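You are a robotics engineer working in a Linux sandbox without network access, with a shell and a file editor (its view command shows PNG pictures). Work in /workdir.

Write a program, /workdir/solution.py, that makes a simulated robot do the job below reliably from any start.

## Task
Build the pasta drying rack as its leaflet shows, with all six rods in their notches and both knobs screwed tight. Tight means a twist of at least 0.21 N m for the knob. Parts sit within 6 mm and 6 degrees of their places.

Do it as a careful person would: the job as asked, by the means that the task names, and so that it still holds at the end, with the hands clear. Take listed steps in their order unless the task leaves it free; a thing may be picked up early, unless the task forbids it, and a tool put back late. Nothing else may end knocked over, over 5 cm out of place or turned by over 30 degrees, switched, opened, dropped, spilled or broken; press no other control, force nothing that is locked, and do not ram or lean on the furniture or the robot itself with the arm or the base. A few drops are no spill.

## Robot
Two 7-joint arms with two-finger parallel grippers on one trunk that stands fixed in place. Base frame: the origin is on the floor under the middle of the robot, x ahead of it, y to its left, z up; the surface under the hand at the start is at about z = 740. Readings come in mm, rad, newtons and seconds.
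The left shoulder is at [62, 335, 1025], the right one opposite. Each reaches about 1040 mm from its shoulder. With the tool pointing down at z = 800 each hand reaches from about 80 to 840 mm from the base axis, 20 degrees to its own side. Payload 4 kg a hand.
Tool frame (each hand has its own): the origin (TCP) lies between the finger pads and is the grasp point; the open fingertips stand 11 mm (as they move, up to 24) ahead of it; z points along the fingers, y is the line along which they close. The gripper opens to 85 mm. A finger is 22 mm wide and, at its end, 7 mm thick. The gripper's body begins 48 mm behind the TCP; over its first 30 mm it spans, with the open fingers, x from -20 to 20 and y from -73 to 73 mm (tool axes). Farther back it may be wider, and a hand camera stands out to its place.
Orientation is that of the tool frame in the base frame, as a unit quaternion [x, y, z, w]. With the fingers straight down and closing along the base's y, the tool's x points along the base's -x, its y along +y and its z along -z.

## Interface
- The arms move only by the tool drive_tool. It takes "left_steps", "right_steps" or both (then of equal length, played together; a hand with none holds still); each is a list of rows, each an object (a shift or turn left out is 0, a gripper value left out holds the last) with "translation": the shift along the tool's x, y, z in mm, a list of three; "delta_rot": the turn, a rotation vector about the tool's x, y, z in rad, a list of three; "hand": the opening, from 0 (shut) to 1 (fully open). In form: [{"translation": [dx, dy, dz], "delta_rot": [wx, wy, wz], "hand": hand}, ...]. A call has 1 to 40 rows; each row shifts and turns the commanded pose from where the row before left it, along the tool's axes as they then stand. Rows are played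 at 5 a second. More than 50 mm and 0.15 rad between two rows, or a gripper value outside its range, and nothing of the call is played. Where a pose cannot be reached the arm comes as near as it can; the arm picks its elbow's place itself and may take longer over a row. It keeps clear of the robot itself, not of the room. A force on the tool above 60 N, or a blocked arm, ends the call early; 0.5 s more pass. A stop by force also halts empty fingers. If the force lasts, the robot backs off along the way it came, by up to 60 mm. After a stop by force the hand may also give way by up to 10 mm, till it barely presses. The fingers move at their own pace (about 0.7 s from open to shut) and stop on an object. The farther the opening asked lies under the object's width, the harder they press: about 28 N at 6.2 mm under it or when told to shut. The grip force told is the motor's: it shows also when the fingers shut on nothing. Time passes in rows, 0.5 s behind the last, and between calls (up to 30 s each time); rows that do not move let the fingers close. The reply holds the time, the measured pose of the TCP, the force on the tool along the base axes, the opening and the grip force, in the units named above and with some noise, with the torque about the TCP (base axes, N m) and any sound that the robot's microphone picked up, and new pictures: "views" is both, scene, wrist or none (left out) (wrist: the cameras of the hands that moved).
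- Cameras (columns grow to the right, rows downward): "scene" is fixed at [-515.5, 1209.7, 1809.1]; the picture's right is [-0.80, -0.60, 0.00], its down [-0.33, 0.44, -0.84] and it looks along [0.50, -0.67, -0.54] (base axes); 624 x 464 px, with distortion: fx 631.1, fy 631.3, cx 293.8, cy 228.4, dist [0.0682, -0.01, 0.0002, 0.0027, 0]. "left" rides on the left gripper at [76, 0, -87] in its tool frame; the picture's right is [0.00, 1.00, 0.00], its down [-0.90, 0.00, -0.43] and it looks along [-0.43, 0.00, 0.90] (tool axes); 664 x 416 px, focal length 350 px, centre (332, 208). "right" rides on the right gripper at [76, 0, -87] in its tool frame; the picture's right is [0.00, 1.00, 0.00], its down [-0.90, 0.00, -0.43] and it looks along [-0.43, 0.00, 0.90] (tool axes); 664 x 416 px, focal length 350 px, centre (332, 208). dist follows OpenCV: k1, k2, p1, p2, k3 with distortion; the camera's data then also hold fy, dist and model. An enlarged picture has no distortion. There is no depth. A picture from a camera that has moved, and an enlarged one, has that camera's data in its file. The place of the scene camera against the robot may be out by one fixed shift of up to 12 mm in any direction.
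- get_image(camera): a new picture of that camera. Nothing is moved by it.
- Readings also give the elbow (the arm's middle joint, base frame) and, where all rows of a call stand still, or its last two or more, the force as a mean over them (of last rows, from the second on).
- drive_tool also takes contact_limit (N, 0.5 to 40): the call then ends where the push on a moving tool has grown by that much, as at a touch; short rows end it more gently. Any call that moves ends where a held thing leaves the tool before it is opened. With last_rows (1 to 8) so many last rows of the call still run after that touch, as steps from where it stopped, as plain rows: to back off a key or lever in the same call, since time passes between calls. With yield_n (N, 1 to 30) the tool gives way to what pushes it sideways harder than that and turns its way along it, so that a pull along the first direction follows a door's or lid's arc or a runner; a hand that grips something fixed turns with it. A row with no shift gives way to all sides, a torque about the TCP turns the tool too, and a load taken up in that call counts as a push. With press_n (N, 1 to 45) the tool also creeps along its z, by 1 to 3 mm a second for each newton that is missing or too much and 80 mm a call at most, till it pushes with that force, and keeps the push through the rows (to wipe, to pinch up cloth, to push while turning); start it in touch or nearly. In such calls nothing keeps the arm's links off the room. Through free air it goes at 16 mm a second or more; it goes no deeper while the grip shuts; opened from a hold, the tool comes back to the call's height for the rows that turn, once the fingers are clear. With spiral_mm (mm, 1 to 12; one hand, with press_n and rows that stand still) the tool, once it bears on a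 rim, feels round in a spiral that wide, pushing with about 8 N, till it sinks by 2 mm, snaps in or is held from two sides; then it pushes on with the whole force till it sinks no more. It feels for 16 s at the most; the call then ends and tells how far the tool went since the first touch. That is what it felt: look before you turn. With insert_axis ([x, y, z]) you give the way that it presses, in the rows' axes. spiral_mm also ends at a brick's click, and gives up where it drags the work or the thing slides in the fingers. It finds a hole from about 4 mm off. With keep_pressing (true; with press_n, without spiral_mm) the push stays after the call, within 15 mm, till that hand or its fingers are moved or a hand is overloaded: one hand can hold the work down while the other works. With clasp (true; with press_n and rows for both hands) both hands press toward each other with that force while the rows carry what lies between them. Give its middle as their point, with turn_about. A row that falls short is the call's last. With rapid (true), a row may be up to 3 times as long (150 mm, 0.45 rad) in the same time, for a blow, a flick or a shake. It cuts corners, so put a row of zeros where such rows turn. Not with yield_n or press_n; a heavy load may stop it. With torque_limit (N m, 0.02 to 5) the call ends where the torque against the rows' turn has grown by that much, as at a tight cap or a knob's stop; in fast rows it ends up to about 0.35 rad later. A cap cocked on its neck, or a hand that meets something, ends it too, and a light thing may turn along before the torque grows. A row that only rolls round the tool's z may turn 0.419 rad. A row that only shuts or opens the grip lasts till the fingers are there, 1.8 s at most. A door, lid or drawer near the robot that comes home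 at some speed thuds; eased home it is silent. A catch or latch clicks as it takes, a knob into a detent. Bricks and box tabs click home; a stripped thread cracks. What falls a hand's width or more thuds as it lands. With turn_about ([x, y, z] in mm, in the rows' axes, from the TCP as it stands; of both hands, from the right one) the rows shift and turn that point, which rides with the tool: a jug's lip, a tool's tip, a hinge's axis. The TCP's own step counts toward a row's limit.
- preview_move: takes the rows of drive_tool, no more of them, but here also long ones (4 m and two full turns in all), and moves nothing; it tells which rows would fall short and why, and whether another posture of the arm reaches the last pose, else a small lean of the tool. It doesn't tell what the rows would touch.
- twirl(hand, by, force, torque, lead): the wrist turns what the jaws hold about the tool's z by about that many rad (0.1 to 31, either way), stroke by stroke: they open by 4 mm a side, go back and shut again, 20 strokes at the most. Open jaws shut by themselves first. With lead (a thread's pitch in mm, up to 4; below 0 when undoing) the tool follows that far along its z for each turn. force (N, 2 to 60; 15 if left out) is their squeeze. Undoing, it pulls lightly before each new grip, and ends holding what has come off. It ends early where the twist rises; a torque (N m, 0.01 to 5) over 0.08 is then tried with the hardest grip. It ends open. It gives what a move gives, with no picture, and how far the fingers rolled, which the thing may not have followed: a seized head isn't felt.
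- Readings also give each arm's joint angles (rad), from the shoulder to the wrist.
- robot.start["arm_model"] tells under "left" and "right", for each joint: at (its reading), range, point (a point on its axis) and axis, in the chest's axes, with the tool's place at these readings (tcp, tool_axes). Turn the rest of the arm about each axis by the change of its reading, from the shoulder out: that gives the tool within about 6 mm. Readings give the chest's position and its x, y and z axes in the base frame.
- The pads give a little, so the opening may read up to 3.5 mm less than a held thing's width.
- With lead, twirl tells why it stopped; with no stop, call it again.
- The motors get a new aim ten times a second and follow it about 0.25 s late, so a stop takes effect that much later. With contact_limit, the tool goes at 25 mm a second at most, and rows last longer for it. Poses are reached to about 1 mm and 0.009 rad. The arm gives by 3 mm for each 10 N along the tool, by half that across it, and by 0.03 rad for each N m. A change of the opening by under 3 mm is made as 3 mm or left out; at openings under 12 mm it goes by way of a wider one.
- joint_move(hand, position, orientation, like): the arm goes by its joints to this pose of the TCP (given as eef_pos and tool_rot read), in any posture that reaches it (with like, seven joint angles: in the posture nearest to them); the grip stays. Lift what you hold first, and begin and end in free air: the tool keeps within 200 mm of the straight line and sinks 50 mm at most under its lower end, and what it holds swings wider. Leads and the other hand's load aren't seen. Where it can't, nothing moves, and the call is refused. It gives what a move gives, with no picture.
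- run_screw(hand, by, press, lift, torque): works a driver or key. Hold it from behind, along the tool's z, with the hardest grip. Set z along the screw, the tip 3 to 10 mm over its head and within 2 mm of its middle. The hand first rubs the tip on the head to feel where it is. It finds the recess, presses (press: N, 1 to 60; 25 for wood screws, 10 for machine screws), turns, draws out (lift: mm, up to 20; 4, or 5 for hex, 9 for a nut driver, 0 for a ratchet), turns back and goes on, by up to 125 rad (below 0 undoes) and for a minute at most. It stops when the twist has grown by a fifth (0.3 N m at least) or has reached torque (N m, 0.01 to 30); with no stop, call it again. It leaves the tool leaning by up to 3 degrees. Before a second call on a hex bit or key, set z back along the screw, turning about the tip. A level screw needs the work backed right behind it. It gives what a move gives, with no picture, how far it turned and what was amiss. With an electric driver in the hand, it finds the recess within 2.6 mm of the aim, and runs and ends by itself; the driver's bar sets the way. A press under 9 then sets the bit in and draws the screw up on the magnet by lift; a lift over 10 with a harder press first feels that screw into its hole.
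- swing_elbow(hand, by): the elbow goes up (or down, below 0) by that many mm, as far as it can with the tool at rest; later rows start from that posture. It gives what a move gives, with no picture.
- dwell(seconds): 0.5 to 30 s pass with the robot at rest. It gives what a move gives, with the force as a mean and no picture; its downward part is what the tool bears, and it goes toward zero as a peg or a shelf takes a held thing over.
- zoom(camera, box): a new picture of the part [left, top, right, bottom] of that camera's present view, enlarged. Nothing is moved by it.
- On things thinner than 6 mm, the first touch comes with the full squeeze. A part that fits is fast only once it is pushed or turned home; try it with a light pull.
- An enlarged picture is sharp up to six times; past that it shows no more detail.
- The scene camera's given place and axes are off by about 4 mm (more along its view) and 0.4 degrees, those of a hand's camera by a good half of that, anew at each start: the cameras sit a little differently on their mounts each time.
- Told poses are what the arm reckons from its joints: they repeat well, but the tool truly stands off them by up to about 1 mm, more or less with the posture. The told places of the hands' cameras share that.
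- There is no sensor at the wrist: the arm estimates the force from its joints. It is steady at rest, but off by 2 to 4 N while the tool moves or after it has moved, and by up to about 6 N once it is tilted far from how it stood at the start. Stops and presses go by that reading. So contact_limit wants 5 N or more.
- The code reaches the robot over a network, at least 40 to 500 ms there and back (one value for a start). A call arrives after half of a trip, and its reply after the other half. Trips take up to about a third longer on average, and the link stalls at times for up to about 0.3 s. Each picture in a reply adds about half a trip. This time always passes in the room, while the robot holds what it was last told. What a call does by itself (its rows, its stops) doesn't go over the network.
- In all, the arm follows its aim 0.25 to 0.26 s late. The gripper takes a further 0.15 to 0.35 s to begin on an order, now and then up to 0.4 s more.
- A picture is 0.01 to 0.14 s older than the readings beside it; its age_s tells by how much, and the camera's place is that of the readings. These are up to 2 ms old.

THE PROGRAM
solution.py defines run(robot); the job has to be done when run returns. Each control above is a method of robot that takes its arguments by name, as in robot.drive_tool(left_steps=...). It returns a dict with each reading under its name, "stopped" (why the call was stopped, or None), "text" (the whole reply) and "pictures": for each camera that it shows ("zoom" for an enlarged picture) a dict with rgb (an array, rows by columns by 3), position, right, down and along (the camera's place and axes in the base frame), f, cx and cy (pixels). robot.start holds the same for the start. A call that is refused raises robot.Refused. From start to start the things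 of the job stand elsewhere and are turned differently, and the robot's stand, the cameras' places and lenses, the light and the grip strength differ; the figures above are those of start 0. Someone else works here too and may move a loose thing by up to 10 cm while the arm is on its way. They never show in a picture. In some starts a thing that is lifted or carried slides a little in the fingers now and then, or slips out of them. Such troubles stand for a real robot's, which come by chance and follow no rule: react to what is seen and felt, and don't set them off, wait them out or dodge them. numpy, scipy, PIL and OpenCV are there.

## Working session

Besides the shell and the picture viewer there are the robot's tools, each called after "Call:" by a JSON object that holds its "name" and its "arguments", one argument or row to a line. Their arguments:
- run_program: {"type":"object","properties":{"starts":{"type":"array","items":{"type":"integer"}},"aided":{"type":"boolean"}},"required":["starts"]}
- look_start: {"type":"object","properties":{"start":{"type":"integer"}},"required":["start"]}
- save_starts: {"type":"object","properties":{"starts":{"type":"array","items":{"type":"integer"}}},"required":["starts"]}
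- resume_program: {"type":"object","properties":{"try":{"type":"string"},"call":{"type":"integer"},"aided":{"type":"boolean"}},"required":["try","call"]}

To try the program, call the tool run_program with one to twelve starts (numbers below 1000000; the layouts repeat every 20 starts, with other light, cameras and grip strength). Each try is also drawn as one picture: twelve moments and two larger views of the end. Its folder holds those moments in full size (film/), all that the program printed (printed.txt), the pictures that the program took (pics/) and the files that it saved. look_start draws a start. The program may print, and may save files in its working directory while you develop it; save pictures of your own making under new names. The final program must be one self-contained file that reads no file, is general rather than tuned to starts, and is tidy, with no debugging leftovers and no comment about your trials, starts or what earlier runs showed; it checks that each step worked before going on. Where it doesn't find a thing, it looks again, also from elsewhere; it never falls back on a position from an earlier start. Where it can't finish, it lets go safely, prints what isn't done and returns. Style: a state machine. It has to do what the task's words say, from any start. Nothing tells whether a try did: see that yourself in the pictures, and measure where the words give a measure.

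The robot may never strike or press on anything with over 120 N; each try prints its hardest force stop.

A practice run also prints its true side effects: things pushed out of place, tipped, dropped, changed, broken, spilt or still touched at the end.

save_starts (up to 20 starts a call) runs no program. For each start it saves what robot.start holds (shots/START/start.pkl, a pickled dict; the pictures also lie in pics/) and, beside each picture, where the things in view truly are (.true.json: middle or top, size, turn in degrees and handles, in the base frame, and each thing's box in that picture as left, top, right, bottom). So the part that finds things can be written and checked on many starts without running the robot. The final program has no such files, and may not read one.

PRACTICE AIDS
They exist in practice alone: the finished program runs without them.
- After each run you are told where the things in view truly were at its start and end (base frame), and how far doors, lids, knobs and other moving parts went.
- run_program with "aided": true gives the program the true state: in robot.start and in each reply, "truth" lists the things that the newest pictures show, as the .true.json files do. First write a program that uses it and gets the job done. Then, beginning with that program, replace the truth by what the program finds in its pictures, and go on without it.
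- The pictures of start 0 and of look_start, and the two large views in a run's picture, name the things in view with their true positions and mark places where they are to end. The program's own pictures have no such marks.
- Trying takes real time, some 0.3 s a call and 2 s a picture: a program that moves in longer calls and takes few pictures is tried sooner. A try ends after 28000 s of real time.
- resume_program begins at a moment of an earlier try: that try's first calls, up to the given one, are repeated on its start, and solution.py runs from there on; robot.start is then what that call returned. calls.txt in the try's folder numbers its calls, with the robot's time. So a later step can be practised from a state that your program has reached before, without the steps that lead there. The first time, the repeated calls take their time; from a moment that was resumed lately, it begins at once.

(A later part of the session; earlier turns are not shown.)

```bash
cd /workdir; cat dev/p1_geometry.py dev/p2_vision.py
```

```text
import copy
import enum
import functools
import itertools
from dataclasses import dataclass

import cv2
import numpy as np
from scipy.ndimage import gaussian_filter1d, maximum_filter, maximum_filter1d
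from scipy.spatial.transform import Rotation

# ----------------------------------------------------------------------------
# Poses: 4 x 4 matrices, millimetres
# ----------------------------------------------------------------------------

X, Y, UP = np.eye(3)
LEVEL = np.eye(4)


def frame(rot=np.eye(3), pos=(0, 0, 0)):
    pose = np.eye(4)
    pose[:3, :3], pose[:3, 3] = rot, pos
    return pose


def shift(x=0.0, y=0.0, z=0.0):
    return frame(pos=(x, y, z))


def turn(axis, degrees):
    return frame(Rotation.from_euler(axis, degrees, degrees=True).as_matrix())


def twist(six):
    return frame(Rotation.from_rotvec(six[3:]).as_matrix(), six[:3])


def untwist(pose):
    return np.r_[pose[:3, 3], Rotation.from_matrix(pose[:3, :3]).as_rotvec()]


def inv(pose):
    return frame(pose[:3, :3].T, -pose[:3, :3].T @ pose[:3, 3])


def apply(pose, points):
    return np.asarray(points, float) @ pose[:3, :3].T + pose[:3, 3]


def norm(vectors):
    return np.linalg.norm(vectors, axis=-1)


def unit(vectors):
    vectors = np.asarray(vectors, float)
    return vectors / (norm(vectors)[..., None] + 1e-12)


def heading(vector):
    return np.degrees(np.arctan2(vector[1], vector[0]))


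def angle(a, b):
    return np.degrees(np.arccos(np.clip(unit(a) @ unit(b), -1, 1)))


def gap(a, b):
    """Distance (mm) and angle (degrees) between two poses."""
    six = untwist(inv(a) @ b)
    return norm(six[:3]), np.degrees(norm(six[3:]))


def spread(mm, degrees):
    """Standard deviations of a pose along and about its own axes."""
    return np.r_[np.broadcast_to(mm, 3), np.radians(np.broadcast_to(degrees, 3))].astype(float)


# ----------------------------------------------------------------------------
# Shapes of the parts
# ----------------------------------------------------------------------------

BEVEL = 0.2


class Shape:
    """Solids (which hide and collide) and edges (which show in pictures) of a rigid thing."""

    def __init__(self, name):
        self.name = name
        self.boxes, self.drums, self.edges, self.walls = [], [], [], []

    def corners(self):
        return np.array(self.edges, float)[:, 0]

    def extent(self):
        return np.abs(self.corners).max(0)

    def outline(self, polygon, z):
        corners = [(x, y, z) for x, y in polygon]
        self.edges += zip(corners, corners[1:] + corners[:1])
        return self

    def solid(self, lo, hi):
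        self.boxes.append((lo, hi))
        return self

    def block(self, width, length, z0, z1, x=0.0, bevel=BEVEL):
        """A box with all of its edges, which are rounded and so show a little inside."""
        polygon = rectangle(width - 2 * bevel, length - 2 * bevel, x)
        self.outline(polygon, z0 + bevel).outline(polygon, z1 - bevel)
        self.edges += [((a, b, z0), (a, b, z1)) for a, b in polygon]
        return self.solid((x - width / 2, -length / 2, z0), (x + width / 2, length / 2, z1))

    def drum(self, polygon, z0, z1):
        """A round body about z; its flank shows only where it turns away from the camera."""
        self.walls.append((np.array(polygon), z0, z1))
        self.drums.append((norm(polygon).min(), z0, z1))
        return self.outline(polygon, z0).outline(polygon, z1)


def rectangle(width, length, x=0.0):
    return [(x + a * width / 2, b * length / 2) for a, b in ((-1, -1), (1, -1), (1, 1), (-1, 1))]


def circle(radius, count=24, lobes=0.0):
    turns = np.arange(count) * 2 * np.pi / count
    radii = radius - lobes * (1 - np.cos(8 * turns)) / 2
    return list(zip(radii * np.cos(turns), radii * np.sin(turns)))


SOCKET_X = 115.0
NOTCH_Y = (-96.0, -62.0, -28.0, 28.0, 62.0, 96.0)


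def base_shape():
    """Origin in the middle of the sockets' top plane, x from socket to socket."""
    shape = Shape("base").block(280, 170, -54, -36, bevel=0.3)
    for x in (-SOCKET_X, SOCKET_X):
        shape.block(42, 60, -35.3, 0, x, 0.45).outline(rectangle(19.2, 29.2, x), -0.3)
    return shape


def post_shape():
    """Origin in the middle of the whole length, z toward the stud."""
    return Shape("post").block(18, 28, -112, 68).block(12, 20, 68, 97).drum(circle(2.8, 12), 97, 112)


def arm_shape():
    """Origin in the middle, y along the arm, the notches on top and open toward +x."""
    shape = Shape("arm").solid((-13, -112, -11), (13, 112, -1)).solid((-13, -112, -1), (-5, 112, 11))
    x, y, z = 13 - BEVEL, 112 - BEVEL, 11 - BEVEL
    comb, start = [(-x, y), (-x, -y), (x, -y)], -112
    for mid in NOTCH_Y:
        a, b = mid - 6.8, mid + 6.8
        comb += [(x, a), (-4.8, a), (-4.8, b), (x, b)]
        shape.edges += [((x, a, z), (x, a, -1)), ((x, a, -1), (x, b, -1)), ((x, b, -1), (x, b, z))]
        shape.solid((-5, start, -1), (13, a, 11))
        start = b
    shape.solid((-5, start, -1), (13, 112, 11)).outline(comb + [(x, y)], z).outline(rectangle(2 * x, 2 * y), -z)
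    shape.edges += [((a, b, -z), (a, b, z)) for a, b in rectangle(2 * x, 2 * y)]
    return shape.outline(rectangle(13.2, 21.2), z).outline(rectangle(13.2, 21.2), -z)


def keeper_shape():
    shape = Shape("keeper").block(26, 224, -5, 5)
    return shape.outline(rectangle(13.2, 21.2), 5 - BEVEL).outline(rectangle(13.2, 21.2), BEVEL - 5)


def rod_shape():
    return Shape("rod").drum(circle(6), -118, 118)


def knob_shape():
    """Origin in the middle, z toward the lobed head, x through a lobe."""
    shape = Shape("knob").drum(circle(16, 48, 1.5), -4, 8.5).drum(circle(13), -10, -4)
    shape.drums.append((13.2, 8.5, 10))
    return shape.outline(circle(14.8, 48, 1.4), 10).outline(circle(3.2, 12), 10).outline(circle(3.4, 12), -10)


def leaflet_shape():
    """Origin in the middle of the lower edge, z up along the leaning sheet, y to its back."""
    shape = Shape("leaflet").solid((-212, 0, 0), (212, 70, 305))
    corners = [(-210, 0, 0), (210, 0, 0), (210, 0, 303), (-210, 0, 303)]
    shape.edges += zip(corners, corners[1:] + corners[:1])
    return shape


def finger_shape(width):
    """The fingers at this opening, in the tool's frame, a little larger than they are."""
    shape, half, tip = Shape("fingers"), width / 2, fingertip(width)
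    for side in (-1, 1):
        for x, inner, outer, z0, z1 in ((12.5, half - 1.0, half + 9, tip - 40, tip + 1.5),
                                        (15, half - 1.0, half + 28, tip - 70, tip - 33),
                                        (21, 0, 75, -80, tip - 58)):
            y0, y1 = sorted((side * inner, side * outer))
            shape.solid((-x, y0, z0), (x, y1, z1))
    return shape


def fingertip(width):
    """How far the fingertips stand ahead of the TCP: they swing forward as they close."""
    return float(np.interp(width, (0, 20, 40, 60, 75, 85), (24.3, 23.8, 22.0, 18.6, 14.6, 11.0)))


BASE, POST, ARM, KEEPER, ROD, KNOB, LEAFLET = (
    base_shape(), post_shape(), arm_shape(), keeper_shape(), rod_shape(), knob_shape(), leaflet_shape())


def hidden(shape, pose, eye, points, margin=0.45):
    """Which of the points does this shape hide from the eye?"""
    back = inv(pose)
    origin, ends = apply(back, eye), apply(back, points)
    ray = ends - origin
    ray[np.abs(ray) < 1e-9] = 1e-9
    result = np.zeros(len(points), bool)
    for lo, hi in shape.boxes:
        a, b = (np.add(lo, margin) - origin) / ray, (np.subtract(hi, margin) - origin) / ray
        enter, leave = np.minimum(a, b).max(1), np.maximum(a, b).min(1)
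        result |= (enter < leave) & (enter < 1) & (leave > 0)
    for radius, z0, z1 in shape.drums:
        a, b = (z0 + margin - origin[2]) / ray[:, 2], (z1 - margin - origin[2]) / ray[:, 2]
        enter, leave = np.maximum(np.minimum(a, b), 0), np.minimum(np.maximum(a, b), 1)
        nearest = np.clip(-(ray[:, :2] @ origin[:2]) / norm(ray[:, :2]) ** 2, enter, leave)
        result |= (enter < leave) & (norm(origin[:2] + nearest[:, None] * ray[:, :2]) < radius - margin)
    return result


def edge_points(shape, eye, pitch):
    """Points on the edges and contours as seen from the eye (own frame), their directions and shares of edge."""
    edges = list(shape.edges)
    for polygon, z0, z1 in shape.walls:
        side = np.roll(polygon, -1, 0) - polygon
        facing = ((eye[:2] - polygon) * np.c_[side[:, 1], -side[:, 0]]).sum(1) > 0
        edges += [((x, y, z0), (x, y, z1)) for x, y in polygon[facing != np.roll(facing, 1)]]
    starts, ends = np.array(edges, float).transpose(1, 0, 2)
    length = norm(ends - starts)
    count = np.ceil(length / pitch).astype(int)
    which = np.repeat(np.arange(len(count)), count)
    part = (np.arange(len(which)) - np.repeat(np.cumsum(count) - count, count) + 0.5) / count[which]
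    along = (ends - starts)[which]
    return starts[which] + part[:, None] * along, unit(along), (length / count)[which]


class Clutter:
    """Things (shape, pose) as a set of boxes, for measuring gaps."""

    def __init__(self, things):
        boxes = [(pose, lo, hi) for shape, pose in things
                 for lo, hi in shape.boxes + [((-r, -r, z0), (r, r, z1)) for r, z0, z1 in shape.drums]]
        poses, lo, hi = (np.array(column, float) for column in zip(*boxes))
        self.rot, self.half = poses[:, :3, :3], (hi - lo)[:, None] / 2
        self.offset = poses[:, None, :3, 3] @ self.rot + (lo + hi)[:, None] / 2

    def gaps(self, balls):
        """The gap between each ball (x, y, z, radius) and the nearest box."""
        beyond = np.abs(balls.reshape(-1, 4)[:, :3] @ self.rot - self.offset) - self.half
        outside = np.maximum(beyond, 0)
        distance = np.sqrt(np.einsum("ijk,ijk->ij", outside, outside).min(0))
        return distance.reshape(balls.shape[:-1]) - balls[..., 3]


# ----------------------------------------------------------------------------
# Fitting a shape to the edges in pictures
# ----------------------------------------------------------------------------

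class View:
    """One picture of a hand's camera, with the poses of the camera and the tool."""

    def __init__(self, picture, camera, tool, width, load=None):
        self.rgb = picture["rgb"]
        self.screens = [(finger_shape(width), tool)] + ([(load.kind.shape, tool @ load.pose)] if load else [])
        self.focal, self.centre = picture["f"], np.array([picture["cx"], picture["cy"]])
        self.camera, self.tool, self.width = camera, tool, width
        self.size = np.array(self.rgb.shape[1::-1])
        self.smooth = cv2.GaussianBlur(self.rgb.astype(np.float32), (0, 0), 0.7) + 20

    def in_tool_frame(self):
        """The same picture for finding what the hand holds."""
        view = copy.copy(self)
        view.camera, view.tool, view.screens = inv(self.tool) @ self.camera, LEVEL, [(self.screens[0][0], LEVEL)]
        return view

    def project(self, points):
        """Pixels and depths of points of the base frame."""
        local = apply(inv(self.camera), points)
        depth = np.maximum(local[..., 2], 1e-3)
        return self.centre + self.focal * local[..., :2] / depth[..., None], depth

    def sample(self, image, pixels):
        grid = (pixels - 0.5).astype(np.float32).reshape(len(pixels), -1, 2)
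        values = cv2.remap(image, grid, None, cv2.INTER_LINEAR, borderMode=cv2.BORDER_REPLICATE)
        return values.reshape(pixels.shape[:-1] + image.shape[2:])

    def sees(self, points, screens=()):
        """Which points lie in the picture, hidden by neither the hand nor the screens (shape, pose)?"""
        pixels, depth = self.project(points)
        seen = (depth > 30) & (pixels > 3).all(-1) & (pixels < self.size - 3).all(-1)
        for shape, pose in [*self.screens, *screens]:
            seen[seen] = ~hidden(shape, pose, self.camera[:3, 3], points[seen])
        return seen


class Traces:
    """Edge strength across each visible piece of edge of a shape, and how the piece moves with the pose."""

    STEP = 0.75

    def __init__(self, view, shape, pose, reach, screens=()):
        eye = view.camera[:3, 3]
        local, direction, length = edge_points(shape, apply(inv(pose), eye), 4.0)
        points = apply(pose, local)
        pixels, depth = view.project(points)
        tangent = view.project(apply(pose, local + direction * length[:, None]))[0] - pixels
        keep = view.sees(points, [(shape, pose), *screens]) & (norm(tangent) * depth / view.focal > 0.3 * length)
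        self.count = keep.sum()
        if self.count == 0:
            return
        self.points, local, pixels, tangent = points[keep], local[keep], pixels[keep], tangent[keep]
        self.scale = depth[keep] / view.focal
        self.weight = norm(tangent) * self.scale / 4.0
        normal = unit(tangent)[:, ::-1] * (1, -1)
        self.half = int(np.clip(reach / np.median(self.scale) / self.STEP, 5, 110)) + 2
        across = np.arange(-self.half, self.half + 1) * self.STEP
        along = np.linspace(-0.4, 0.4, 5)
        grid = (pixels[:, None, None] + across[None, :, None, None] * normal[:, None, None]
                + along[None, None, :, None] * tangent[:, None, None])
        profile = view.sample(view.smooth, grid).mean(2)
        slope = gaussian_filter1d(profile, 0.9, axis=1, order=1, mode="nearest") / self.STEP
        self.find_peaks(norm(slope), norm(slope / profile)[:, 1:-1])
        offset = (pixels - view.centre) / view.focal
        self.push = np.c_[normal, -(normal * offset).sum(1)] @ view.camera[:3, :3].T
        own = self.push @ pose[:3, :3]
        self.jacobian = np.c_[own, np.cross(local, own)]

    def find_peaks(self, slope, contrast, keep=5):
        left, mid, right = slope[:, :-2], slope[:, 1:-1], slope[:, 2:]
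        peak = (mid > left) & (mid >= right)
        strength = np.where(peak, contrast ** 2 / (contrast ** 2 + EDGE_SLOPE ** 2) + 0.3 * np.minimum(contrast, 0.3), 0)
        place = np.arange(1 - self.half, self.half) + 0.5 * (left - right) / np.minimum(left - 2 * mid + right, -1e-9)
        best = np.argsort(-strength, 1)[:, :keep + self.half // 12]
        self.strength = np.take_along_axis(strength, best, 1)
        self.place = np.take_along_axis(np.where(peak, place, 0), best, 1) * self.STEP * self.scale[:, None]


EDGE_SLOPE = 0.045


class Evidence:
    """The traces of one shape in several views, taken together."""

    def __init__(self, views, shape, pose, reach, screens=()):
        self.traces = [Traces(view, shape, pose, reach, screens) for view in views]
        found = [trace for trace in self.traces if trace.count]
        self.count = sum(trace.count for trace in found)
        if not found:
            return
        most = max(trace.place.shape[1] for trace in found)
        for name in ("place", "strength"):
            setattr(self, name, np.vstack([np.pad(getattr(t, name), ((0, 0), (0, most - t.place.shape[1])))
                                           for t in found]))
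        for name in ("weight", "scale", "jacobian"):
            setattr(self, name, np.concatenate([getattr(trace, name) for trace in found]))

    def match(self, moved, slack):
        """Where the picture's edge is for each piece (mm across it), and how surely."""
        width = np.hypot(slack, 0.6 * self.scale)
        belief = self.strength * np.exp(-0.5 * ((self.place - moved[:, None]) / width[:, None]) ** 2)
        total = belief.sum(1) + 1e-9
        return (belief * self.place).sum(1) / total, total / (total + 0.25), belief.max(1)

    def search(self, deviation, reach):
        """The best shift of the pose on a grid over the three most uncertain directions that show."""
        motion = self.jacobian * deviation
        power, axes = np.linalg.eigh(motion.T @ (motion * self.weight[:, None]) / self.weight.sum())
        extent = 2 * np.sqrt(np.maximum(power[-3:], 1e-9))
        pitch = max(0.35, 0.5 * np.median(self.scale), (np.prod(2 * np.maximum(extent, 0.3)) / 6000) ** (1 / 3))
        grid = np.array(list(itertools.product(
            *[np.arange(-(e // pitch), e // pitch + 1) * pitch * 2 / e for e in extent])))
        bins = np.arange(-2 * reach, 2 * reach, pitch / 3)
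        width = np.hypot(pitch, 0.5 * self.scale)[:, None, None]
        table = (self.strength[:, :, None] * np.exp(-0.5 * ((self.place[:, :, None] - bins) / width) ** 2)).max(1)
        table *= (self.weight * rarity(self.jacobian, self.weight, deviation))[:, None]
        index = np.clip(np.rint((motion @ axes[:, -3:] @ grid.T - bins[0]) * 3 / pitch), 0, len(bins) - 1)
        score = np.take_along_axis(table, index.astype(int), 1).sum(0)
        return deviation * (axes[:, -3:] @ grid[np.argmax(score * (1 - 0.01 * norm(grid) ** 2))]), pitch


def rarity(jacobian, weight, deviation):
    """More say for the few pieces of edge, such as the ends of a bar, that alone fix some direction."""
    motion = jacobian * deviation
    normal = motion.T @ (motion * weight[:, None]) / weight.sum() + 0.02 * np.eye(6)
    lever = (motion @ np.linalg.inv(normal) * motion).sum(1)
    return np.clip(lever / max(np.median(lever), 1e-9), 1, 5)


class Fit:
    """The pose of a shape that agrees best with the views, given a guess and its deviation."""

    def __init__(self, views, shape, guess, deviation, screens=()):
        self.shape, self.pose, self.support, self.length = shape, guess, 0.0, 0.0
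        sway = np.cross(np.diag(shape.extent), deviation[3:]).ravel()
        reach = float(np.clip(1.35 * norm(np.r_[deviation[:3], sway]), 2.0, 24.0))
        for stage in range(3):
            evidence = Evidence(views, shape, self.pose, reach if stage == 0 else 2.0, screens)
            if evidence.count < 8:
                return
            step, slack = evidence.search(deviation, reach) if stage == 0 else (np.zeros(6), 0.6 / stage)
            drift = untwist(inv(guess) @ self.pose)
            for width in np.geomspace(max(slack, 0.25) * 1.3, 0.25, 6):
                target, belief, best = evidence.match(evidence.jacobian @ step, width)
                weight = evidence.weight * belief / (0.5 ** 2 + evidence.scale ** 2)
                self.information = evidence.jacobian.T @ (evidence.jacobian * weight[:, None])
                step = np.linalg.solve(self.information + np.diag(deviation ** -2.0),
                                       evidence.jacobian.T @ (weight * target) - drift / deviation ** 2)
            self.pose = self.pose @ twist(step)
        best = evidence.match(evidence.jacobian @ step, 0.4)[2]
        say = evidence.weight * rarity(evidence.jacobian, evidence.weight, spread(1.0, 0.6))
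        self.support = float(np.minimum(best, 1) @ say / say.sum())
        self.length = 4.0 * evidence.weight.sum()
```

```bash
cd /workdir; cat dev/p3_arm.py dev/p4_parts.py
```

```text
# ----------------------------------------------------------------------------
# Arms: postures, clearances and moves
# ----------------------------------------------------------------------------

class Trouble(Exception):
    """A step did not go as planned."""


class Lost(Trouble):
    """A thing is not where it was last seen or held."""


def about(axis, angles):
    """Rotation matrices about one axis for an array of angles."""
    return Rotation.from_rotvec(np.multiply.outer(angles, axis)).as_matrix()


class Kinematics:
    """A seven-joint arm, taken as shoulder, elbow and wrist."""

    SWIVELS = np.radians(np.arange(-70, 71, 10))

    def __init__(self, model, chest):
        points, axes = apply(chest, model["point"]), np.array(model["axis"]) @ chest[:3, :3].T
        tool = chest @ frame(np.array(model["tool_axes"]).T, model["tcp"])
        for j in reversed(range(7)):
            back = shift(*points[j]) @ twist(np.r_[0, 0, 0, -axes[j] * model["at"][j]]) @ shift(*-points[j])
            points[j + 1:], axes[j + 1:] = apply(back, points[j + 1:]), axes[j + 1:] @ back[:3, :3].T
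            tool = back @ tool
        self.points, self.axes, self.home = points, unit(axes), tool
        self.signs = np.sign(axes[:, 1] + axes[:, 2])
        self.low, self.high = np.array(model["range"]).T
        self.shoulder = np.r_[points[0, :2], points[1, 2]]
        self.upper, self.fore, self.wrist = np.diff([points[1, 2], points[3, 2], points[5, 2], tool[2, 3]])

    def forward(self, joints):
        """The elbow, the wrist and the tool's pose at these joint angles."""
        pose, places = np.eye(4), []
        for point, rot in zip(self.points, Rotation.from_rotvec(self.axes * joints[:, None]).as_matrix()):
            places.append(apply(pose, point))
            pose = pose @ frame(rot, point - rot @ point)
        return places[3], places[5], pose @ self.home

    def solve(self, tool):
        """For each swivel of the elbow: joint angles, the elbow's place, and a strain (infinite if out of reach)."""
        count = len(self.SWIVELS)
        line = tool[:3, 3] - self.wrist * tool[:3, 2] - self.shoulder
        span, line = norm(line), unit(line)
        if not 260 < span < self.upper + self.fore - 9:
            return np.zeros((count, 7)), np.zeros((count, 3)), np.full(count, np.inf)
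        lean = np.arccos((self.upper ** 2 + span ** 2 - self.fore ** 2) / (2 * self.upper * span))
        out = about(line, self.SWIVELS) @ unit(UP - line * line[2])
        upper = np.cos(lean) * line + np.sin(lean) * out
        fore = unit(span * line - self.upper * upper)
        hinge = unit(np.cross(upper, fore))
        first = np.stack([np.cross(hinge, upper), hinge, upper], -1)
        second = np.stack([np.cross(hinge, fore), hinge, fore], -1)
        last = second.transpose(0, 2, 1) @ tool[:3, :3] @ self.home[:3, :3].T
        bend = np.arccos((upper * fore).sum(1))
        joints = np.c_[self.euler(first), bend, self.euler(last)] * self.signs
        room = np.minimum(joints - self.low, self.high - joints)
        strain = (np.maximum(0.55 - room, 0) ** 2).sum(1) * 8 + 0.8 * self.SWIVELS ** 2
        strain += 8 * np.maximum(0.5 - joints[:, 5], 0) ** 2 + 8 * np.maximum(0.3 - joints[:, 1], 0) ** 2
        strain += 0.1 * joints[:, 4] ** 2
        return joints, self.shoulder + self.upper * upper, np.where(room.min(1) > 0.07, strain, np.inf)

    @staticmethod
    def euler(rot):
        return np.c_[np.arctan2(rot[:, 1, 2], rot[:, 0, 2]), np.arccos(np.clip(rot[:, 2, 2], -1, 1)),
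                     np.arctan2(rot[:, 2, 1], -rot[:, 2, 0])]


def lattice(xs, ys, zs, radius):
    return [(x, y, z, radius) for x in xs for y in ys for z in zs]


@functools.cache
def hand_balls(width):
    """The gripper at this opening as balls (x, y, z, radius) in the tool's frame."""
    half, tip = width / 2, fingertip(width)
    knuckle = np.interp(width, (0, 85), (44, 60))
    balls = lattice((-7.5, 0, 7.5), (-half - 3.5, half + 3.5), tip - np.array([3.5, 10, 17, 24]), 3.5)
    balls += lattice((-6, 6), (-half - 8, half + 8), (tip - 32, tip - 42), 7)
    balls += lattice((-6, 6), (-(half + knuckle + 8) / 2, (half + knuckle + 8) / 2), (tip - 54,), 12)
    balls += lattice((-5, 5), (-knuckle, -24, 0, 24, knuckle), (-63, -78), 15)
    balls += lattice((0,), (0,), (-108, -135), 40) + lattice((0,), (0,), (-170, -210, -250), 44)
    balls += [(81, 0, -97, 21), (52, 0, -110, 12)] + lattice((68,), (-28, 0, 28), (-165,), 22)
    return np.array(balls)


@functools.cache
def part_balls(shape):
    """A part as a row of balls along its longest side, in its own frame."""
    long = np.argmax(shape.extent)
    radius = np.delete(shape.extent, long).max()
    steps = np.linspace(-1, 1, 15) * max(shape.extent[long] - radius, 0)
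    return np.c_[np.multiply.outer(steps, np.eye(3)[long]), np.full(15, radius)]


def placed(pose, balls):
    return np.c_[apply(pose, balls[:, :3]), balls[:, 3]]


def link_balls(shoulder, elbow, wrist):
    steps = np.linspace(0, 1, 7)[1:, None]
    centres = np.vstack([shoulder + steps * (elbow - shoulder), elbow + steps * (wrist - elbow)])
    return np.c_[centres, np.repeat([62.0, 54.0], 6)]


class Hand:
    """One arm with its gripper and camera."""

    def __init__(self, robot, side):
        self.robot, self.side = robot, side
        start = robot.start
        chest = frame(np.array(start["chest axes"]).T, start["chest position"])
        self.arm = Kinematics(start["arm_model"][side], chest)
        self.load, self.load_width = None, 0.0
        self.read(start)
        picture = start["pictures"][side]
        axes = Rotation.from_matrix(np.c_[picture["right"], picture["down"], picture["along"]]).as_matrix()
        self.mount = inv(self.tool) @ frame(axes, picture["position"])
        self.focal, self.size = picture["f"], np.array(picture["rgb"].shape[1::-1])

    def read(self, reply):
        side = self.side
        self.tool = frame(Rotation.from_quat(reply[side + "_tool_rot"]).as_matrix(), reply[side + "_eef_pos"])
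        self.joints = np.array(reply[side + "_joint angles"])
        self.width, self.squeeze = reply[side + "_grip_width"], reply[side + "_finger_force"]
        self.force = np.array(reply.get(side + "_mean force", reply[side + "_contact_force"]))
        self.stopped, self.text = reply["stopped"], reply["text"]
        self.still = False
        if self.load and self.width < self.load_width - 5:
            name, self.load = self.load.kind.name, None
            raise Lost(f"the {name} slipped out of the {side} hand")

    def play(self, rows, **options):
        """Play rows; a stop is expected only of a move with a limit."""
        for first in range(0, len(rows), 40):
            self.read(self.robot.drive_tool(**{self.side + "_steps": rows[first:first + 40]}, **options))
            if self.stopped and not options:
                raise Trouble(f"the {self.side} arm was stopped: {self.stopped}")
            if self.stopped:
                break

    def drive(self, goal, pace=30.0, opening=None, **options):
        """Move the tool along a straight line, at pace mm a row."""
        six = untwist(inv(self.tool) @ goal)
        count = int(max(1, np.ceil(norm(six[:3]) / pace), np.ceil(norm(six[3:]) / 0.1)))
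        rows = [{"translation": (about(-six[3:], k / count) @ six[:3] / count).tolist(),
                 "delta_rot": (six[3:] / count).tolist()} for k in range(count)]
        if opening is not None:
            rows[0]["hand"] = float(np.clip(opening / 85, 0, 1))
        self.play(rows, **options)

    def nudge(self, offset, pace=30.0, **options):
        """Shift the tool by an offset of the base frame."""
        self.drive(shift(*offset) @ self.tool, pace, **options)

    def rest(self):
        if not self.still:
            self.read(self.robot.dwell(seconds=0.5))
            self.still = True

    def settle(self, goal, points, tolerance=0.35, tries=5):
        """Work off the arm's dead band until these points of the tool stand right above their places."""
        for attempt in range(tries):
            self.rest()
            error = apply(self.tool, points) - apply(goal, points)
            if norm(error[:, :2]).max() < tolerance * (1 + 0.15 * attempt) and np.abs(error[:, 2]).max() < 1.5:
                break
            self.drive(self.tool @ twist(untwist(inv(self.tool) @ goal) * (0.7 if attempt else 1.0)))
        self.rest()

    def grip(self, width):
        self.play([{"hand": float(np.clip(width / 85, 0, 1))}])

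    def jump(self, goal, joints):
        """Go to the pose by the joints."""
        self.read(self.robot.joint_move(hand=self.side, position=goal[:3, 3].tolist(), like=joints.tolist(),
                                        orientation=Rotation.from_matrix(goal[:3, :3]).as_quat().tolist()))
        if self.stopped:
            raise Trouble(f"the {self.side} arm was stopped: {self.stopped}")

    def look(self, points=None, margin=12.0):
        """A picture, enlarged to frame the given points as far as they are in sight."""
        self.rest()
        camera = self.tool @ self.mount
        if points is not None:
            local = apply(inv(camera), points)
            local = local[local[:, 2] > 30]
            pixels = np.clip(self.size / 2 + self.focal * local[:, :2] / local[:, 2:], 0, self.size)
            border = margin * self.focal / local[:, 2:]
            if len(local):
                lo, hi = (pixels - border).min(0), (pixels + border).max(0)
                size = self.size * np.clip(((np.minimum(hi, self.size) - np.maximum(lo, 0)) / self.size).max(), 0.25, 1)
                corner = np.clip((lo + hi - size) / 2, 0, self.size - size)
                if size[0] < 0.9 * self.size[0]:
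                    reply = self.robot.zoom(camera=self.side, box=np.rint(np.r_[corner, corner + size]).astype(int).tolist())
                    return View(reply["pictures"]["zoom"], camera, self.tool, self.width, self.load)
        return View(self.robot.get_image(camera=self.side)["pictures"][self.side], camera, self.tool, self.width, self.load)

    def viewpoint(self, target, reach, yaw, lean=0.0, bearing=0.0, row=0.45):
        """The tool's pose that shows the target at this height in the picture, from a camera that stands
        off the vertical by lean degrees toward the bearing."""
        own = self.mount[:3, :3] @ unit([0, (row - 0.5) * self.size[1], self.focal])
        rot = (turn("z", bearing) @ turn("y", lean) @ turn("z", yaw - bearing)
               @ turn("y", 180 - np.degrees(np.arctan2(own[0], own[2]))))
        return shift(*target) @ rot @ shift(*-(self.mount[:3, 3] + reach * own))


def calibrate(hand, views, shape, pose, deviation):
    """Correct the camera's mount from views of one thing from several sides; gives the thing's pose."""
    first_mount, first_pose = hand.mount, pose
    prior = np.r_[spread(2.5, 0.3), deviation] ** -2.0
    for stage in range(4):
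        normal = np.diag(prior)
        right = -prior * np.r_[untwist(inv(first_mount) @ hand.mount), untwist(inv(first_pose) @ pose)]
        for view in views:
            view.camera = view.tool @ hand.mount
            fit = Fit([view], shape, pose, spread(3.0, 1.0) if stage < 2 else spread(1.0, 0.4))
            if fit.support < 0.5:
                continue
            to_own = inv(pose) @ view.camera
            rot, lever = to_own[:3, :3], np.cross(np.eye(3), to_own[:3, 3])
            jacobian = np.c_[-np.block([[rot, lever @ rot], [np.zeros((3, 3)), rot]]), np.eye(6)]
            weight = np.linalg.inv(np.linalg.inv(fit.information + 1e-6 * np.eye(6)) + np.diag(spread(0.3, 0.1) ** 2))
            normal += jacobian.T @ weight @ jacobian
            right += jacobian.T @ weight @ untwist(inv(pose) @ fit.pose)
        step = np.linalg.solve(normal, right)
        hand.mount, pose = hand.mount @ twist(step[:6]), pose @ twist(step[6:])
    return pose


# ----------------------------------------------------------------------------
# The parts: how they are held, how they rest and where they belong
# ----------------------------------------------------------------------------

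TABLE_Z = 740.0
TRAY_Z = 750.0
BASE_HEIGHT = 54.0
FINGER_HALF_WIDTH = 11.0
KNOB_FLATS = 29.8


@dataclass(eq=False)
class Grasp:
    """The tool's pose in a part's frame, the width between the pads and how little it is liked."""
    tool: np.ndarray
    width: float
    cost: float
    seats: bool = True

    @property
    def opening(self):
        return self.width + 11.0


def pinch(tip, approach, across, width, cost, seats=True):
    tool = frame(np.c_[np.cross(across, approach), across, approach], tip - fingertip(width) * approach)
    return Grasp(tool, width, cost, seats)


def bar_grasps(shape, faces, tilts, toe, middle=0.0, offset=0.0, best_tilt=0.0):
    """Grasps across a bar from these faces, leaning along it, with the fingertips toe mm short of the far face."""
    along = np.eye(3)[np.argmax(shape.extent)]
    half = np.rint(shape.extent)
    grasps = []
    for face, tilt, flip in itertools.product(faces, tilts, (1, -1)):
        cos, sin = np.cos(np.radians(tilt)), np.sin(np.radians(tilt))
        approach, across = -cos * face - sin * along, flip * np.cross(along, face)
        camera_side = np.sign(np.cross(across, approach) @ along)
        tip = (middle + offset * camera_side) * along + face * (toe - half @ abs(face) + FINGER_HALF_WIDTH * abs(sin))
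        cost = abs(tilt - best_tilt) / 12 + (2.0 if best_tilt and camera_side > 0 else 0.0)
        grasps.append(pinch(tip, approach, across, 2 * half @ abs(across), cost))
    return grasps


def knob_grasps():
    """Grasps on two pairs of lobes: from the head to screw it on, and from all round to turn it over."""
    grasps = []
    for phase, tilt in itertools.product(np.arange(22.5, 360, 45), range(-165, 181, 15)):
        rot = (turn("z", phase) @ turn("y", tilt))[:3, :3]
        depth = 7.0 if tilt == 0 else 6.0 if abs(tilt) % 90 == 0 else 3.0
        grasps.append(pinch(3 * UP - depth * rot[:, 2], -rot[:, 2], rot[:, 1], KNOB_FLATS,
                            min(abs(tilt), 45) / 15, tilt == 0))
    return grasps


@dataclass(eq=False)
class Kind:
    """A sort of part.

    twins: turns after which it fits its place as before; rests: its poses on a level top;
    hover: the height over its seat at which it passes over everything; entry: the height at which it must fit;
    nose: its points that go in first; sights: offsets of the tool (x, y, up) from which its place shows past it.
    """
    name: str
    shape: Shape
    grasps: list
    twins: list
    rests: list
    hover: float
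    entry: float
    nose: list
    sights: list


def resting(shape, *turns):
    return [shift(z=-np.round(apply(rot, shape.corners)[:, 2].min())) @ rot for rot in turns]


HALF_TURNS = [LEVEL, turn("z", 180)]
POSTS = Kind("post", POST, bar_grasps(POST, (X, -X, Y, -Y), range(0, 56, 5), 3.0, middle=-10.0, best_tilt=40.0),
             HALF_TURNS, resting(POST, turn("x", 90), turn("x", -90), turn("y", 90), turn("y", -90)),
             61.0, 36.0, [(0, 0, -112)], [(0, 0, 0), (0, 0, -19)])
ARMS = Kind("notched arm", ARM, bar_grasps(ARM, (UP, -UP, X, -X), range(-45, 46, 15), 3.0),
            [LEVEL], resting(ARM, LEVEL, turn("x", 90), turn("x", -90)),
            62.0, 29.0, [(0, -10, -11), (0, 10, -11)], [(-25, 36, 0), (-25, -36, -8)])
RODS = Kind("rod", ROD, bar_grasps(ROD, (Y,), range(-30, 31, 10), -1.5, offset=42.0),
            [LEVEL, turn("y", 180)], resting(ROD, turn("x", 90)),
            70.0, 12.0, [(0, 0, -110), (0, 0, 110)], [(-90, 0, 0), (0, 0, -40)])
KEEPERS = Kind("keeper strip", KEEPER, bar_grasps(KEEPER, (UP,), range(-30, 31, 10), 1.5),
               HALF_TURNS, resting(KEEPER, LEVEL),
               42.0, 7.0, [(0, -10, -5), (0, 10, -5)], [(-25, 36, 0), (-25, -36, -10)])
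KNOBS = Kind("knob", KNOB, knob_grasps(),
             [turn("z", yaw) for yaw in range(0, 360, 45)],
             resting(KNOB, LEVEL, *[turn("y", 90) @ turn("z", phase) for phase in np.arange(22.5, 360, 45)]),
             36.0, 12.0, [(0, 0, -10)], [(-35, 25, 0), (-35, -25, -14)])
KINDS = (POSTS, ARMS, RODS, KEEPERS, KNOBS)


@dataclass(eq=False)
class Part:
    """A part, where it was last seen, and the (hand, grasp) pairs that failed on it there."""
    kind: Kind
    pose: np.ndarray
    failed: tuple = ()

    @property
    def body(self):
        return self.kind.shape, self.pose

    @property
    def corners(self):
        return apply(self.pose, self.kind.shape.corners)

    def normalise(self):
        """Of the poses that look alike, take the one whose own top is uppermost."""
        up = self.pose[2, :3]
        if self.kind is RODS:
            self.pose = self.pose @ turn("z", heading(up) - 90)
        elif self.kind is KEEPERS and up[2] < 0:
            self.pose = self.pose @ turn("y", 180)


@dataclass
class Tray:
    """One of the blue boards that the parts come on; the one for the rods has cradles."""
    pose: np.ndarray
    half: np.ndarray
    flat: bool

    def covers(self, points):
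        return (np.abs(apply(inv(self.pose), points)[:, :2]) < self.half).all(1)


@dataclass(eq=False)
class Slot:
    """A place in the rack, in the base's frame. Places of one step may be filled in any order."""
    step: int
    kind: Kind
    pose: np.ndarray
    end: int = 0
    part: Part = None


def rack_slots():
    """The leaflet's steps. The rods go in from the middle outward, which keeps the loose arms balanced."""
    slots = []
    for step, kind, height in ((0, POSTS, 76), (1, ARMS, 155), (5, KEEPERS, 171), (6, KNOBS, 186)):
        slots += [Slot(step, kind, turn("z", 180 * end) @ shift(-SOCKET_X, 0, height), end) for end in (0, 1)]
    for y in NOTCH_Y:
        slots.append(Slot(2 + int(abs(y) // 34), RODS, shift(0, y, 160) @ turn("z", 90) @ turn("x", 90)))
    return sorted(slots, key=lambda slot: slot.step)
```

```bash
cd /workdir; cat dev/p5_plan.py dev/p6_find.py
```

```text
# ----------------------------------------------------------------------------
# The workplace: what stands where, ways through it, and choosing grasps
# ----------------------------------------------------------------------------

LIFT = 70.0
TRAVEL_MARGIN = 30.0
NEAREST_WALL = -455.0
REST = {"left": (-0.5, -0.2, 0.0, 1.2, 0.0, 1.2), "right": (0.0, -0.2, 0.0, 1.2, 0.0, 1.2)}


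def room_shape(wall):
    """The robot's own mast with its head, the side wall, and the far wall with its shelf."""
    shape = Shape("room").solid((-300, -25, 0), (-30, 25, 2000)).solid((-300, -50, 1440), (30, 50, 2000))
    shape.solid((-300, -1200, 0), (1500, wall, 2000))
    return shape.solid((980, -900, 0), (1500, 1500, 2000)).solid((800, -900, 1200), (1500, 1500, 2000))


UNSEEN = Shape("anything not yet seen").solid((200, -550, 0), (1200, 800, 810)).solid((620, -550, 0), (1200, 800, 1010))
PEDESTAL_RADIUS = 75.0


@dataclass
class Access:
    """A way for a hand to hold a part at some pose; the empty hand comes and goes by the offset door."""
    hand: Hand
    grasp: Grasp
    pose: np.ndarray
    door: np.ndarray
    joints: np.ndarray
    cost: float


@dataclass
class Plan:
    """One carry of a part: into a slot or, without one, to a place where it can be gripped anew."""
    part: Part
    pick: Access
    put: Access
    slot: Slot


class Workplace:
    """What is known of the things on the table, and moves that keep clear of them."""

    def __init__(self, robot):
        self.robot = robot
        self.hands = [Hand(robot, "left"), Hand(robot, "right")]
        elbow, _, tool = self.hands[1].arm.forward(self.hands[1].joints)
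        self.room = room_shape(min(NEAREST_WALL, elbow[1] - 45, tool[1, 3] - 60))
        self.base, self.leaflet = None, None
        self.loose, self.trays = [], []
        self.slots = rack_slots()

    @property
    def built(self):
        return [slot.part for slot in self.slots if slot.part]

    def bodies(self, without=None):
        """The base and the parts that are in no hand, as (shape, pose)."""
        base = [] if self.base is None else [(BASE, self.base)]
        return base + [part.body for part in self.loose + self.built if part is not without]

    def move_rack(self, change):
        self.base = change @ self.base
        for part in self.built:
            part.pose = change @ part.pose

    def clutter(self, without=None):
        return Clutter(self.bodies(without) + [(self.room, LEVEL)] + [(UNSEEN, LEVEL) if self.leaflet is None else (LEAFLET, self.leaflet)])

    def pedestal_gaps(self, balls):
        offsets = [balls[..., :3] - hand.arm.shoulder for hand in self.hands]
        distances = [np.hypot(norm(each[..., :2]), np.maximum(each[..., 2], 0)) for each in offsets]
        return np.minimum(*distances) - PEDESTAL_RADIUS - balls[..., 3]

    def other(self, hand):
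        return self.hands[hand is self.hands[0]]

    def gaps(self, hand, postures):
        """The least gap between the arm, with what it holds, and anything else, in each posture."""
        own = hand_balls(round(hand.width))
        if hand.load:
            own = np.vstack([own, placed(hand.load.pose, part_balls(hand.load.kind.shape))])
        balls = []
        for joints in postures:
            elbow, wrist, tool = hand.arm.forward(joints)
            balls.append(np.vstack([placed(tool, own), link_balls(hand.arm.shoulder, elbow, wrist)]))
        balls = np.array(balls)
        other = self.other(hand)
        elbow, wrist, tool = other.arm.forward(np.r_[REST[other.side], 0.0])
        idle = np.vstack([link_balls(other.arm.shoulder, elbow, wrist), link_balls(wrist, wrist, tool[:3, 3])[6:]])
        between = (norm(balls[..., None, :3] - idle[:, :3]) - idle[:, 3]).min(-1) - balls[..., 3] - 20
        least = np.min([self.clutter().gaps(balls), balls[..., 2] - balls[..., 3] - TRAY_Z, between], (0, 2))
        return np.minimum(least, self.pedestal_gaps(balls[:, :len(own)]).min(1) + TRAVEL_MARGIN / 2)

    def posture(self, hand, tool, margin=TRAVEL_MARGIN):
        """The easiest clear posture for a pose in free air, and its cost; None if there is none."""
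        joints, _, strain = hand.arm.solve(tool)
        strain = strain + 0.25 * np.abs(joints - hand.joints).max(1)
        order = [k for k in np.argsort(strain)[:8] if np.isfinite(strain[k])]
        for k, room in zip(order, self.gaps(hand, joints[order]) if order else ()):
            if room > margin:
                return joints[k], strain[k]
        return None

    def within_reach(self, hand, tool, margin=8.0):
        """Can the tool go straight to this nearby pose?"""
        joints, _, strain = hand.arm.solve(tool)
        change = np.where(np.isfinite(strain), np.abs(joints - hand.joints).max(1), np.inf)
        if change.min() > 0.9:
            return False
        return self.gaps(hand, np.linspace(hand.joints, joints[np.argmin(change)], 5)[1:]).min() > margin

    def detours(self, hand, joints):
        """Postures near this one that stand higher or farther back."""
        tool = hand.arm.forward(joints)[2]
        found = [joints]
        for pose in ([shift(z=rise) @ tool for rise in (60, 130, 210, 300)]
                     + [shift(z=rise) @ tool @ shift(z=-130) for rise in (0, 130)]):
            options, _, strain = hand.arm.solve(pose)
            change = np.abs(options - joints).max(1)
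            for k in {np.argmin(change + share * strain) for share in (0.1, 1.0)}:
                if np.isfinite(strain[k]) and change[k] < 1.8:
                    found.append(options[k])
        return found + [joints - (0, back, 0, out, 0, 0, 0) for back, out in ((0.3, 0), (0.6, 0), (0, 0.6), (0.3, 0.8))
                        if joints[3] - out > 0.2]

    def route(self, hand, goal):
        """The shortest chain of postures to the goal whose straight joint paths keep clear."""
        start = hand.joints
        outs, ins = self.detours(hand, start), self.detours(hand, goal)
        ends = self.gaps(hand, [start, goal]) - 3
        checked = {}

        def slack(a, b):
            """The margin that a leg keeps, apart from what it cannot keep near the route's ends."""
            if (id(a), id(b)) not in checked:
                path = np.linspace(a, b, int(np.abs(b - a).max() / 0.05) + 2)
                gaps = self.gaps(hand, path)
                excused = gaps >= np.minimum(*[end + 50 * np.abs(path - q).max(1) for end, q in zip(ends, (start, goal))])
                checked[id(a), id(b)] = gaps[~excused].min(initial=np.inf)
            return checked[id(a), id(b)]

        chains = [[start] + [a] * (a is not start) + [b] * (b is not goal) + [goal] for a in outs for b in ins]
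        chains.sort(key=lambda chain: (np.abs(np.diff(chain, axis=0)).max(1) + 0.3).sum())
        for margin, chain in itertools.product((TRAVEL_MARGIN, TRAVEL_MARGIN / 2), chains):
            if all(slack(a, b) >= margin for a, b in zip(chain, chain[1:])):
                return chain
        raise Trouble(f"no clear way for the {hand.side} arm")

    def travel(self, hand, tool, joints=None):
        """Take the tool through free air to a pose, after the other arm has made room."""
        if joints is None:
            found = self.posture(hand, tool, 5.0)
            if found is None:
                raise Trouble(f"a pose is out of the {hand.side} arm's reach")
            joints = found[0]
        else:
            options, _, strain = hand.arm.solve(tool)
            if not np.isfinite(strain).any():
                raise Trouble(f"a pose is out of the {hand.side} arm's reach")
            joints = options[np.argmin(np.where(np.isfinite(strain), norm(options - joints), np.inf))]
        self.park(self.other(hand))
        self.follow(hand, tool, joints)

    def follow(self, hand, tool, joints):
        chain = self.route(hand, joints)
        stations = [q for a, b in zip(chain, chain[1:]) for q in np.linspace(a, b, int(np.abs(b - a).max() / 1.6) + 2)[1:]]
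        for station in stations[:-1]:
            hand.jump(hand.arm.forward(station)[2], station)
        hand.jump(tool, joints)

    def park(self, hand):
        """Stand an idle arm up tall, out of the other's way."""
        joints = np.r_[REST[hand.side], np.clip(hand.joints[6], -1.6, 1.6)]
        if np.abs(hand.joints - joints)[[1, 3, 5]].max() > 0.2:
            self.follow(hand, hand.arm.forward(joints)[2], joints)

    def vantages(self, hand, target, reach, yaws=range(0, 360, 30), leans=(0,), bearings=(0,)):
        """The reachable ones of these poses to look at the target from, easiest first: (cost, tool, joints)."""
        options = []
        for yaw, lean, bearing in itertools.product(yaws, leans, bearings):
            tool = hand.viewpoint(target, reach, yaw, lean, bearing)
            if found := self.posture(hand, tool):
                options.append((found[1], tool, found[0]))
        return sorted(options, key=lambda option: option[0])

    def access(self, hand, grasp, shape, pose, rise, clutter):
        """Can the hand hold a part at this pose, stand higher by rise with it, and come and go without it?"""
        tool = pose @ grasp.tool
        if tool[2, 2] > -0.3 or abs(tool[2, 1]) > 0.6:
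            return None
        joints, elbows, strain = hand.arm.solve(tool)
        if not np.isfinite(strain).any():
            return None
        heights = apply(pose, shape.corners)[:, 2]
        doors = [LIFT * UP]
        if heights.max() > tool[2, 3] + 40:
            doors = [25 * UP - 45 * unit(tool[:3, 2] * (1, 1, 0)), (heights.max() + 45 - tool[2, 3]) * UP]
        own = hand_balls(grasp.opening)
        fingers = own[:, 3] < 8
        floor = np.where(fingers, min(heights.min() - 4, TRAY_Z), TRAY_Z + 4)
        for door in doors:
            tools = [tool, shift(z=rise) @ tool, shift(*door) @ tool]
            solutions = [(joints, elbows, strain)] + [hand.arm.solve(each) for each in tools[1:]]
            worst = np.max([np.where(np.abs(each[0] - joints).max(1) < 1, each[2], np.inf) for each in solutions], 0)
            if not np.isfinite(worst).any():
                continue
            balls = np.array([placed(each, own) for each in tools])
            room = clutter.gaps(balls) - np.where(fingers, 0.5, 5.0)
            if min(room.min(), (balls[..., 2] - balls[..., 3] - floor).min(), self.pedestal_gaps(balls).min()) < 0:
                continue
            tightness = 2.0 / (1 + room[:, fingers].min()) + 10.0 / (5 + room[:, ~fingers].min())
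            for k in np.argsort(worst)[:4]:
                links = [link_balls(hand.arm.shoulder, solution[1][k], each[:3, 3] - hand.arm.wrist * each[:3, 2])
                         for solution, each in zip(solutions, tools)]
                if np.isfinite(worst[k]) and clutter.gaps(np.array(links)).min() > 20:
                    return Access(hand, grasp, pose, door, joints[k], worst[k] + tightness + grasp.cost / 2)
        return None

    def accesses(self, kind, poses, rise, pairs, clutter):
        """The best access to any of the poses for each of the pairs (hand, grasp) that has one."""
        found = {}
        for pair, pose in itertools.product(pairs, poses):
            access = self.access(*pair, kind.shape, pose, rise, clutter)
            if access and (pair not in found or access.cost < found[pair].cost):
                found[pair] = access
        return found

    def seat_accesses(self, slot, pairs, clutter):
        poses = [self.base @ slot.pose @ twin for twin in slot.kind.twins]
        return self.accesses(slot.kind, poses, slot.kind.hover, [pair for pair in pairs if pair[1].seats], clutter)

    def pick_accesses(self, part):
        pairs = [pair for pair in itertools.product(self.hands, part.kind.grasps) if pair not in part.failed]
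        return self.accesses(part.kind, [part.pose], LIFT, pairs, self.clutter(part))

    def direct_plan(self, parts, slots):
        """The cheapest way to take one of the parts to one of the slots in a single grip."""
        plans = []
        picks = {part: self.pick_accesses(part) for part in parts}
        pairs = list(dict.fromkeys(pair for found in picks.values() for pair in found))
        for slot in slots:
            seats = self.seat_accesses(slot, pairs, self.clutter(parts[0] if len(parts) == 1 else None))
            plans += [Plan(part, found[pair], seats[pair], slot)
                      for part, found in picks.items() for pair in found if pair in seats]
        return min(plans, key=lambda plan: plan.pick.cost + plan.put.cost, default=None)

    def ground(self, points):
        """The height of the top under the points; not a number where it has cradles."""
        heights = np.full(len(points), TABLE_Z)
        for tray in self.trays:
            heights[tray.covers(points)] = TRAY_Z if tray.flat else np.nan
        return heights

    def free_rests(self, part):
        """Poses in which the part could be laid down, at a few free and level places that lie well apart."""
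        clutter, balls = self.clutter(part), part_balls(part.kind.shape)
        grid = np.array([(x, y, TRAY_Z + 10, 0) for x in range(330, 600, 20) for y in range(-100, 620, 20)], float)
        rim = np.array([(x, y, 0) for x, y in circle(16, 4)])
        front = max((tray.pose[0, 3] - tray.half.max() for tray in self.trays), default=330) + 20
        poses, spots = [], []
        for spot in grid[np.argsort(norm(grid[:, :2] - (440, 300)) / 5 - np.minimum(clutter.gaps(grid), 70))]:
            if len(spots) == 7 or any(norm(spot - taken) < 70 for taken in spots):
                continue
            count = len(poses)
            for yaw, rest in itertools.product(range(0, 360, 30), part.kind.rests):
                pose = shift(*spot[:2], self.ground(spot[None, :3])[0]) @ turn("z", yaw) @ rest
                body = placed(pose, balls)
                under = (body[:, None, :3] + rim).reshape(-1, 3)
                if np.ptp(self.ground(under)) == 0 and under[:, 0].min() > front and clutter.gaps(body).min() > 14:
                    poses.append(pose)
            if len(poses) > count:
                spots.append(spot)
        return poses

    def regrasp_plan(self, part, slots):
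        """The first leg of the shortest chain of picking up and laying down that ends in one of the slots."""
        kind, clutter, rests = part.kind, self.clutter(part), self.free_rests(part)
        pairs = list(itertools.product(self.hands, kind.grasps))
        picks = self.pick_accesses(part)
        first_legs = [self.accesses(kind, [pose], LIFT, picks, clutter) for pose in rests]
        to_go = {}
        for slot in slots:
            for pair, access in self.seat_accesses(slot, pairs, clutter).items():
                to_go[pair] = min(to_go.get(pair, np.inf), access.cost)
        for _ in range(3):
            plans, farther = [], dict(to_go)
            onward = [min((to_go[pair] + access.cost for pair, access
                           in self.accesses(kind, [pose], LIFT, to_go, clutter).items()), default=np.inf)
                      for pose in rests]
            for cost, legs in zip(onward, first_legs):
                plans += [(cost + picks[pair].cost + leg.cost + leg.pose[2, 3] / 25, Plan(part, picks[pair], leg, None))
                          for pair, leg in legs.items() if np.isfinite(cost)]
            if plans:
                return min(plans, key=lambda plan: plan[0])[1]
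            for cost, pose in zip(onward, rests):
                for pair, access in self.accesses(kind, [pose], LIFT, pairs * int(np.isfinite(cost)), clutter).items():
                    farther[pair] = min(farther.get(pair, np.inf), cost + access.cost)
            to_go = farther
        return None


class Finder:
    """Looks over the table and tells the workplace what lies where."""

    TARGETS = {"right": [(450, -280), (450, -90)], "left": [(620, 130), (430, 120), (410, 350), (410, 560)]}

    def __init__(self, place):
        self.place = place
        self.calibrated = False

    def overview(self):
        place, views = self.place, []
        for hand in reversed(place.hands):
            hand.grip(85)
            for x, y in self.TARGETS[hand.side]:
                options = place.vantages(hand, (x, y, TRAY_Z), 450, (165, 180, 195), (0, 10, 20), (180,))
                if options:
                    place.travel(hand, *options[0][1:])
                    views.append((hand, hand.look()))
        return views

    def calibrate(self, hand):
        place, views = self.place, []
        hand.grip(85)
        for yaw, reach, bearings in ((0, 300, (180,)), (90, 240, (90, 135)), (180, 300, (180, 0)), (270, 240, (270, 225))):
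            options = place.vantages(hand, place.base[:3, 3] - 15 * UP, reach, (yaw - 20, yaw, yaw + 20), (15, 30),
                                     bearings)
            options = options or place.vantages(hand, place.base[:3, 3] - 15 * UP, reach + 40, (yaw - 20, yaw, yaw + 20),
                                                (20, 40), (heading(hand.arm.shoulder - place.base[:3, 3]),))
            if options:
                place.travel(hand, *options[0][1:])
                views.append(hand.look())
        place.base = calibrate(hand, views, BASE, place.base, spread((5, 5, 1), (0.15, 0.15, 3)))
```

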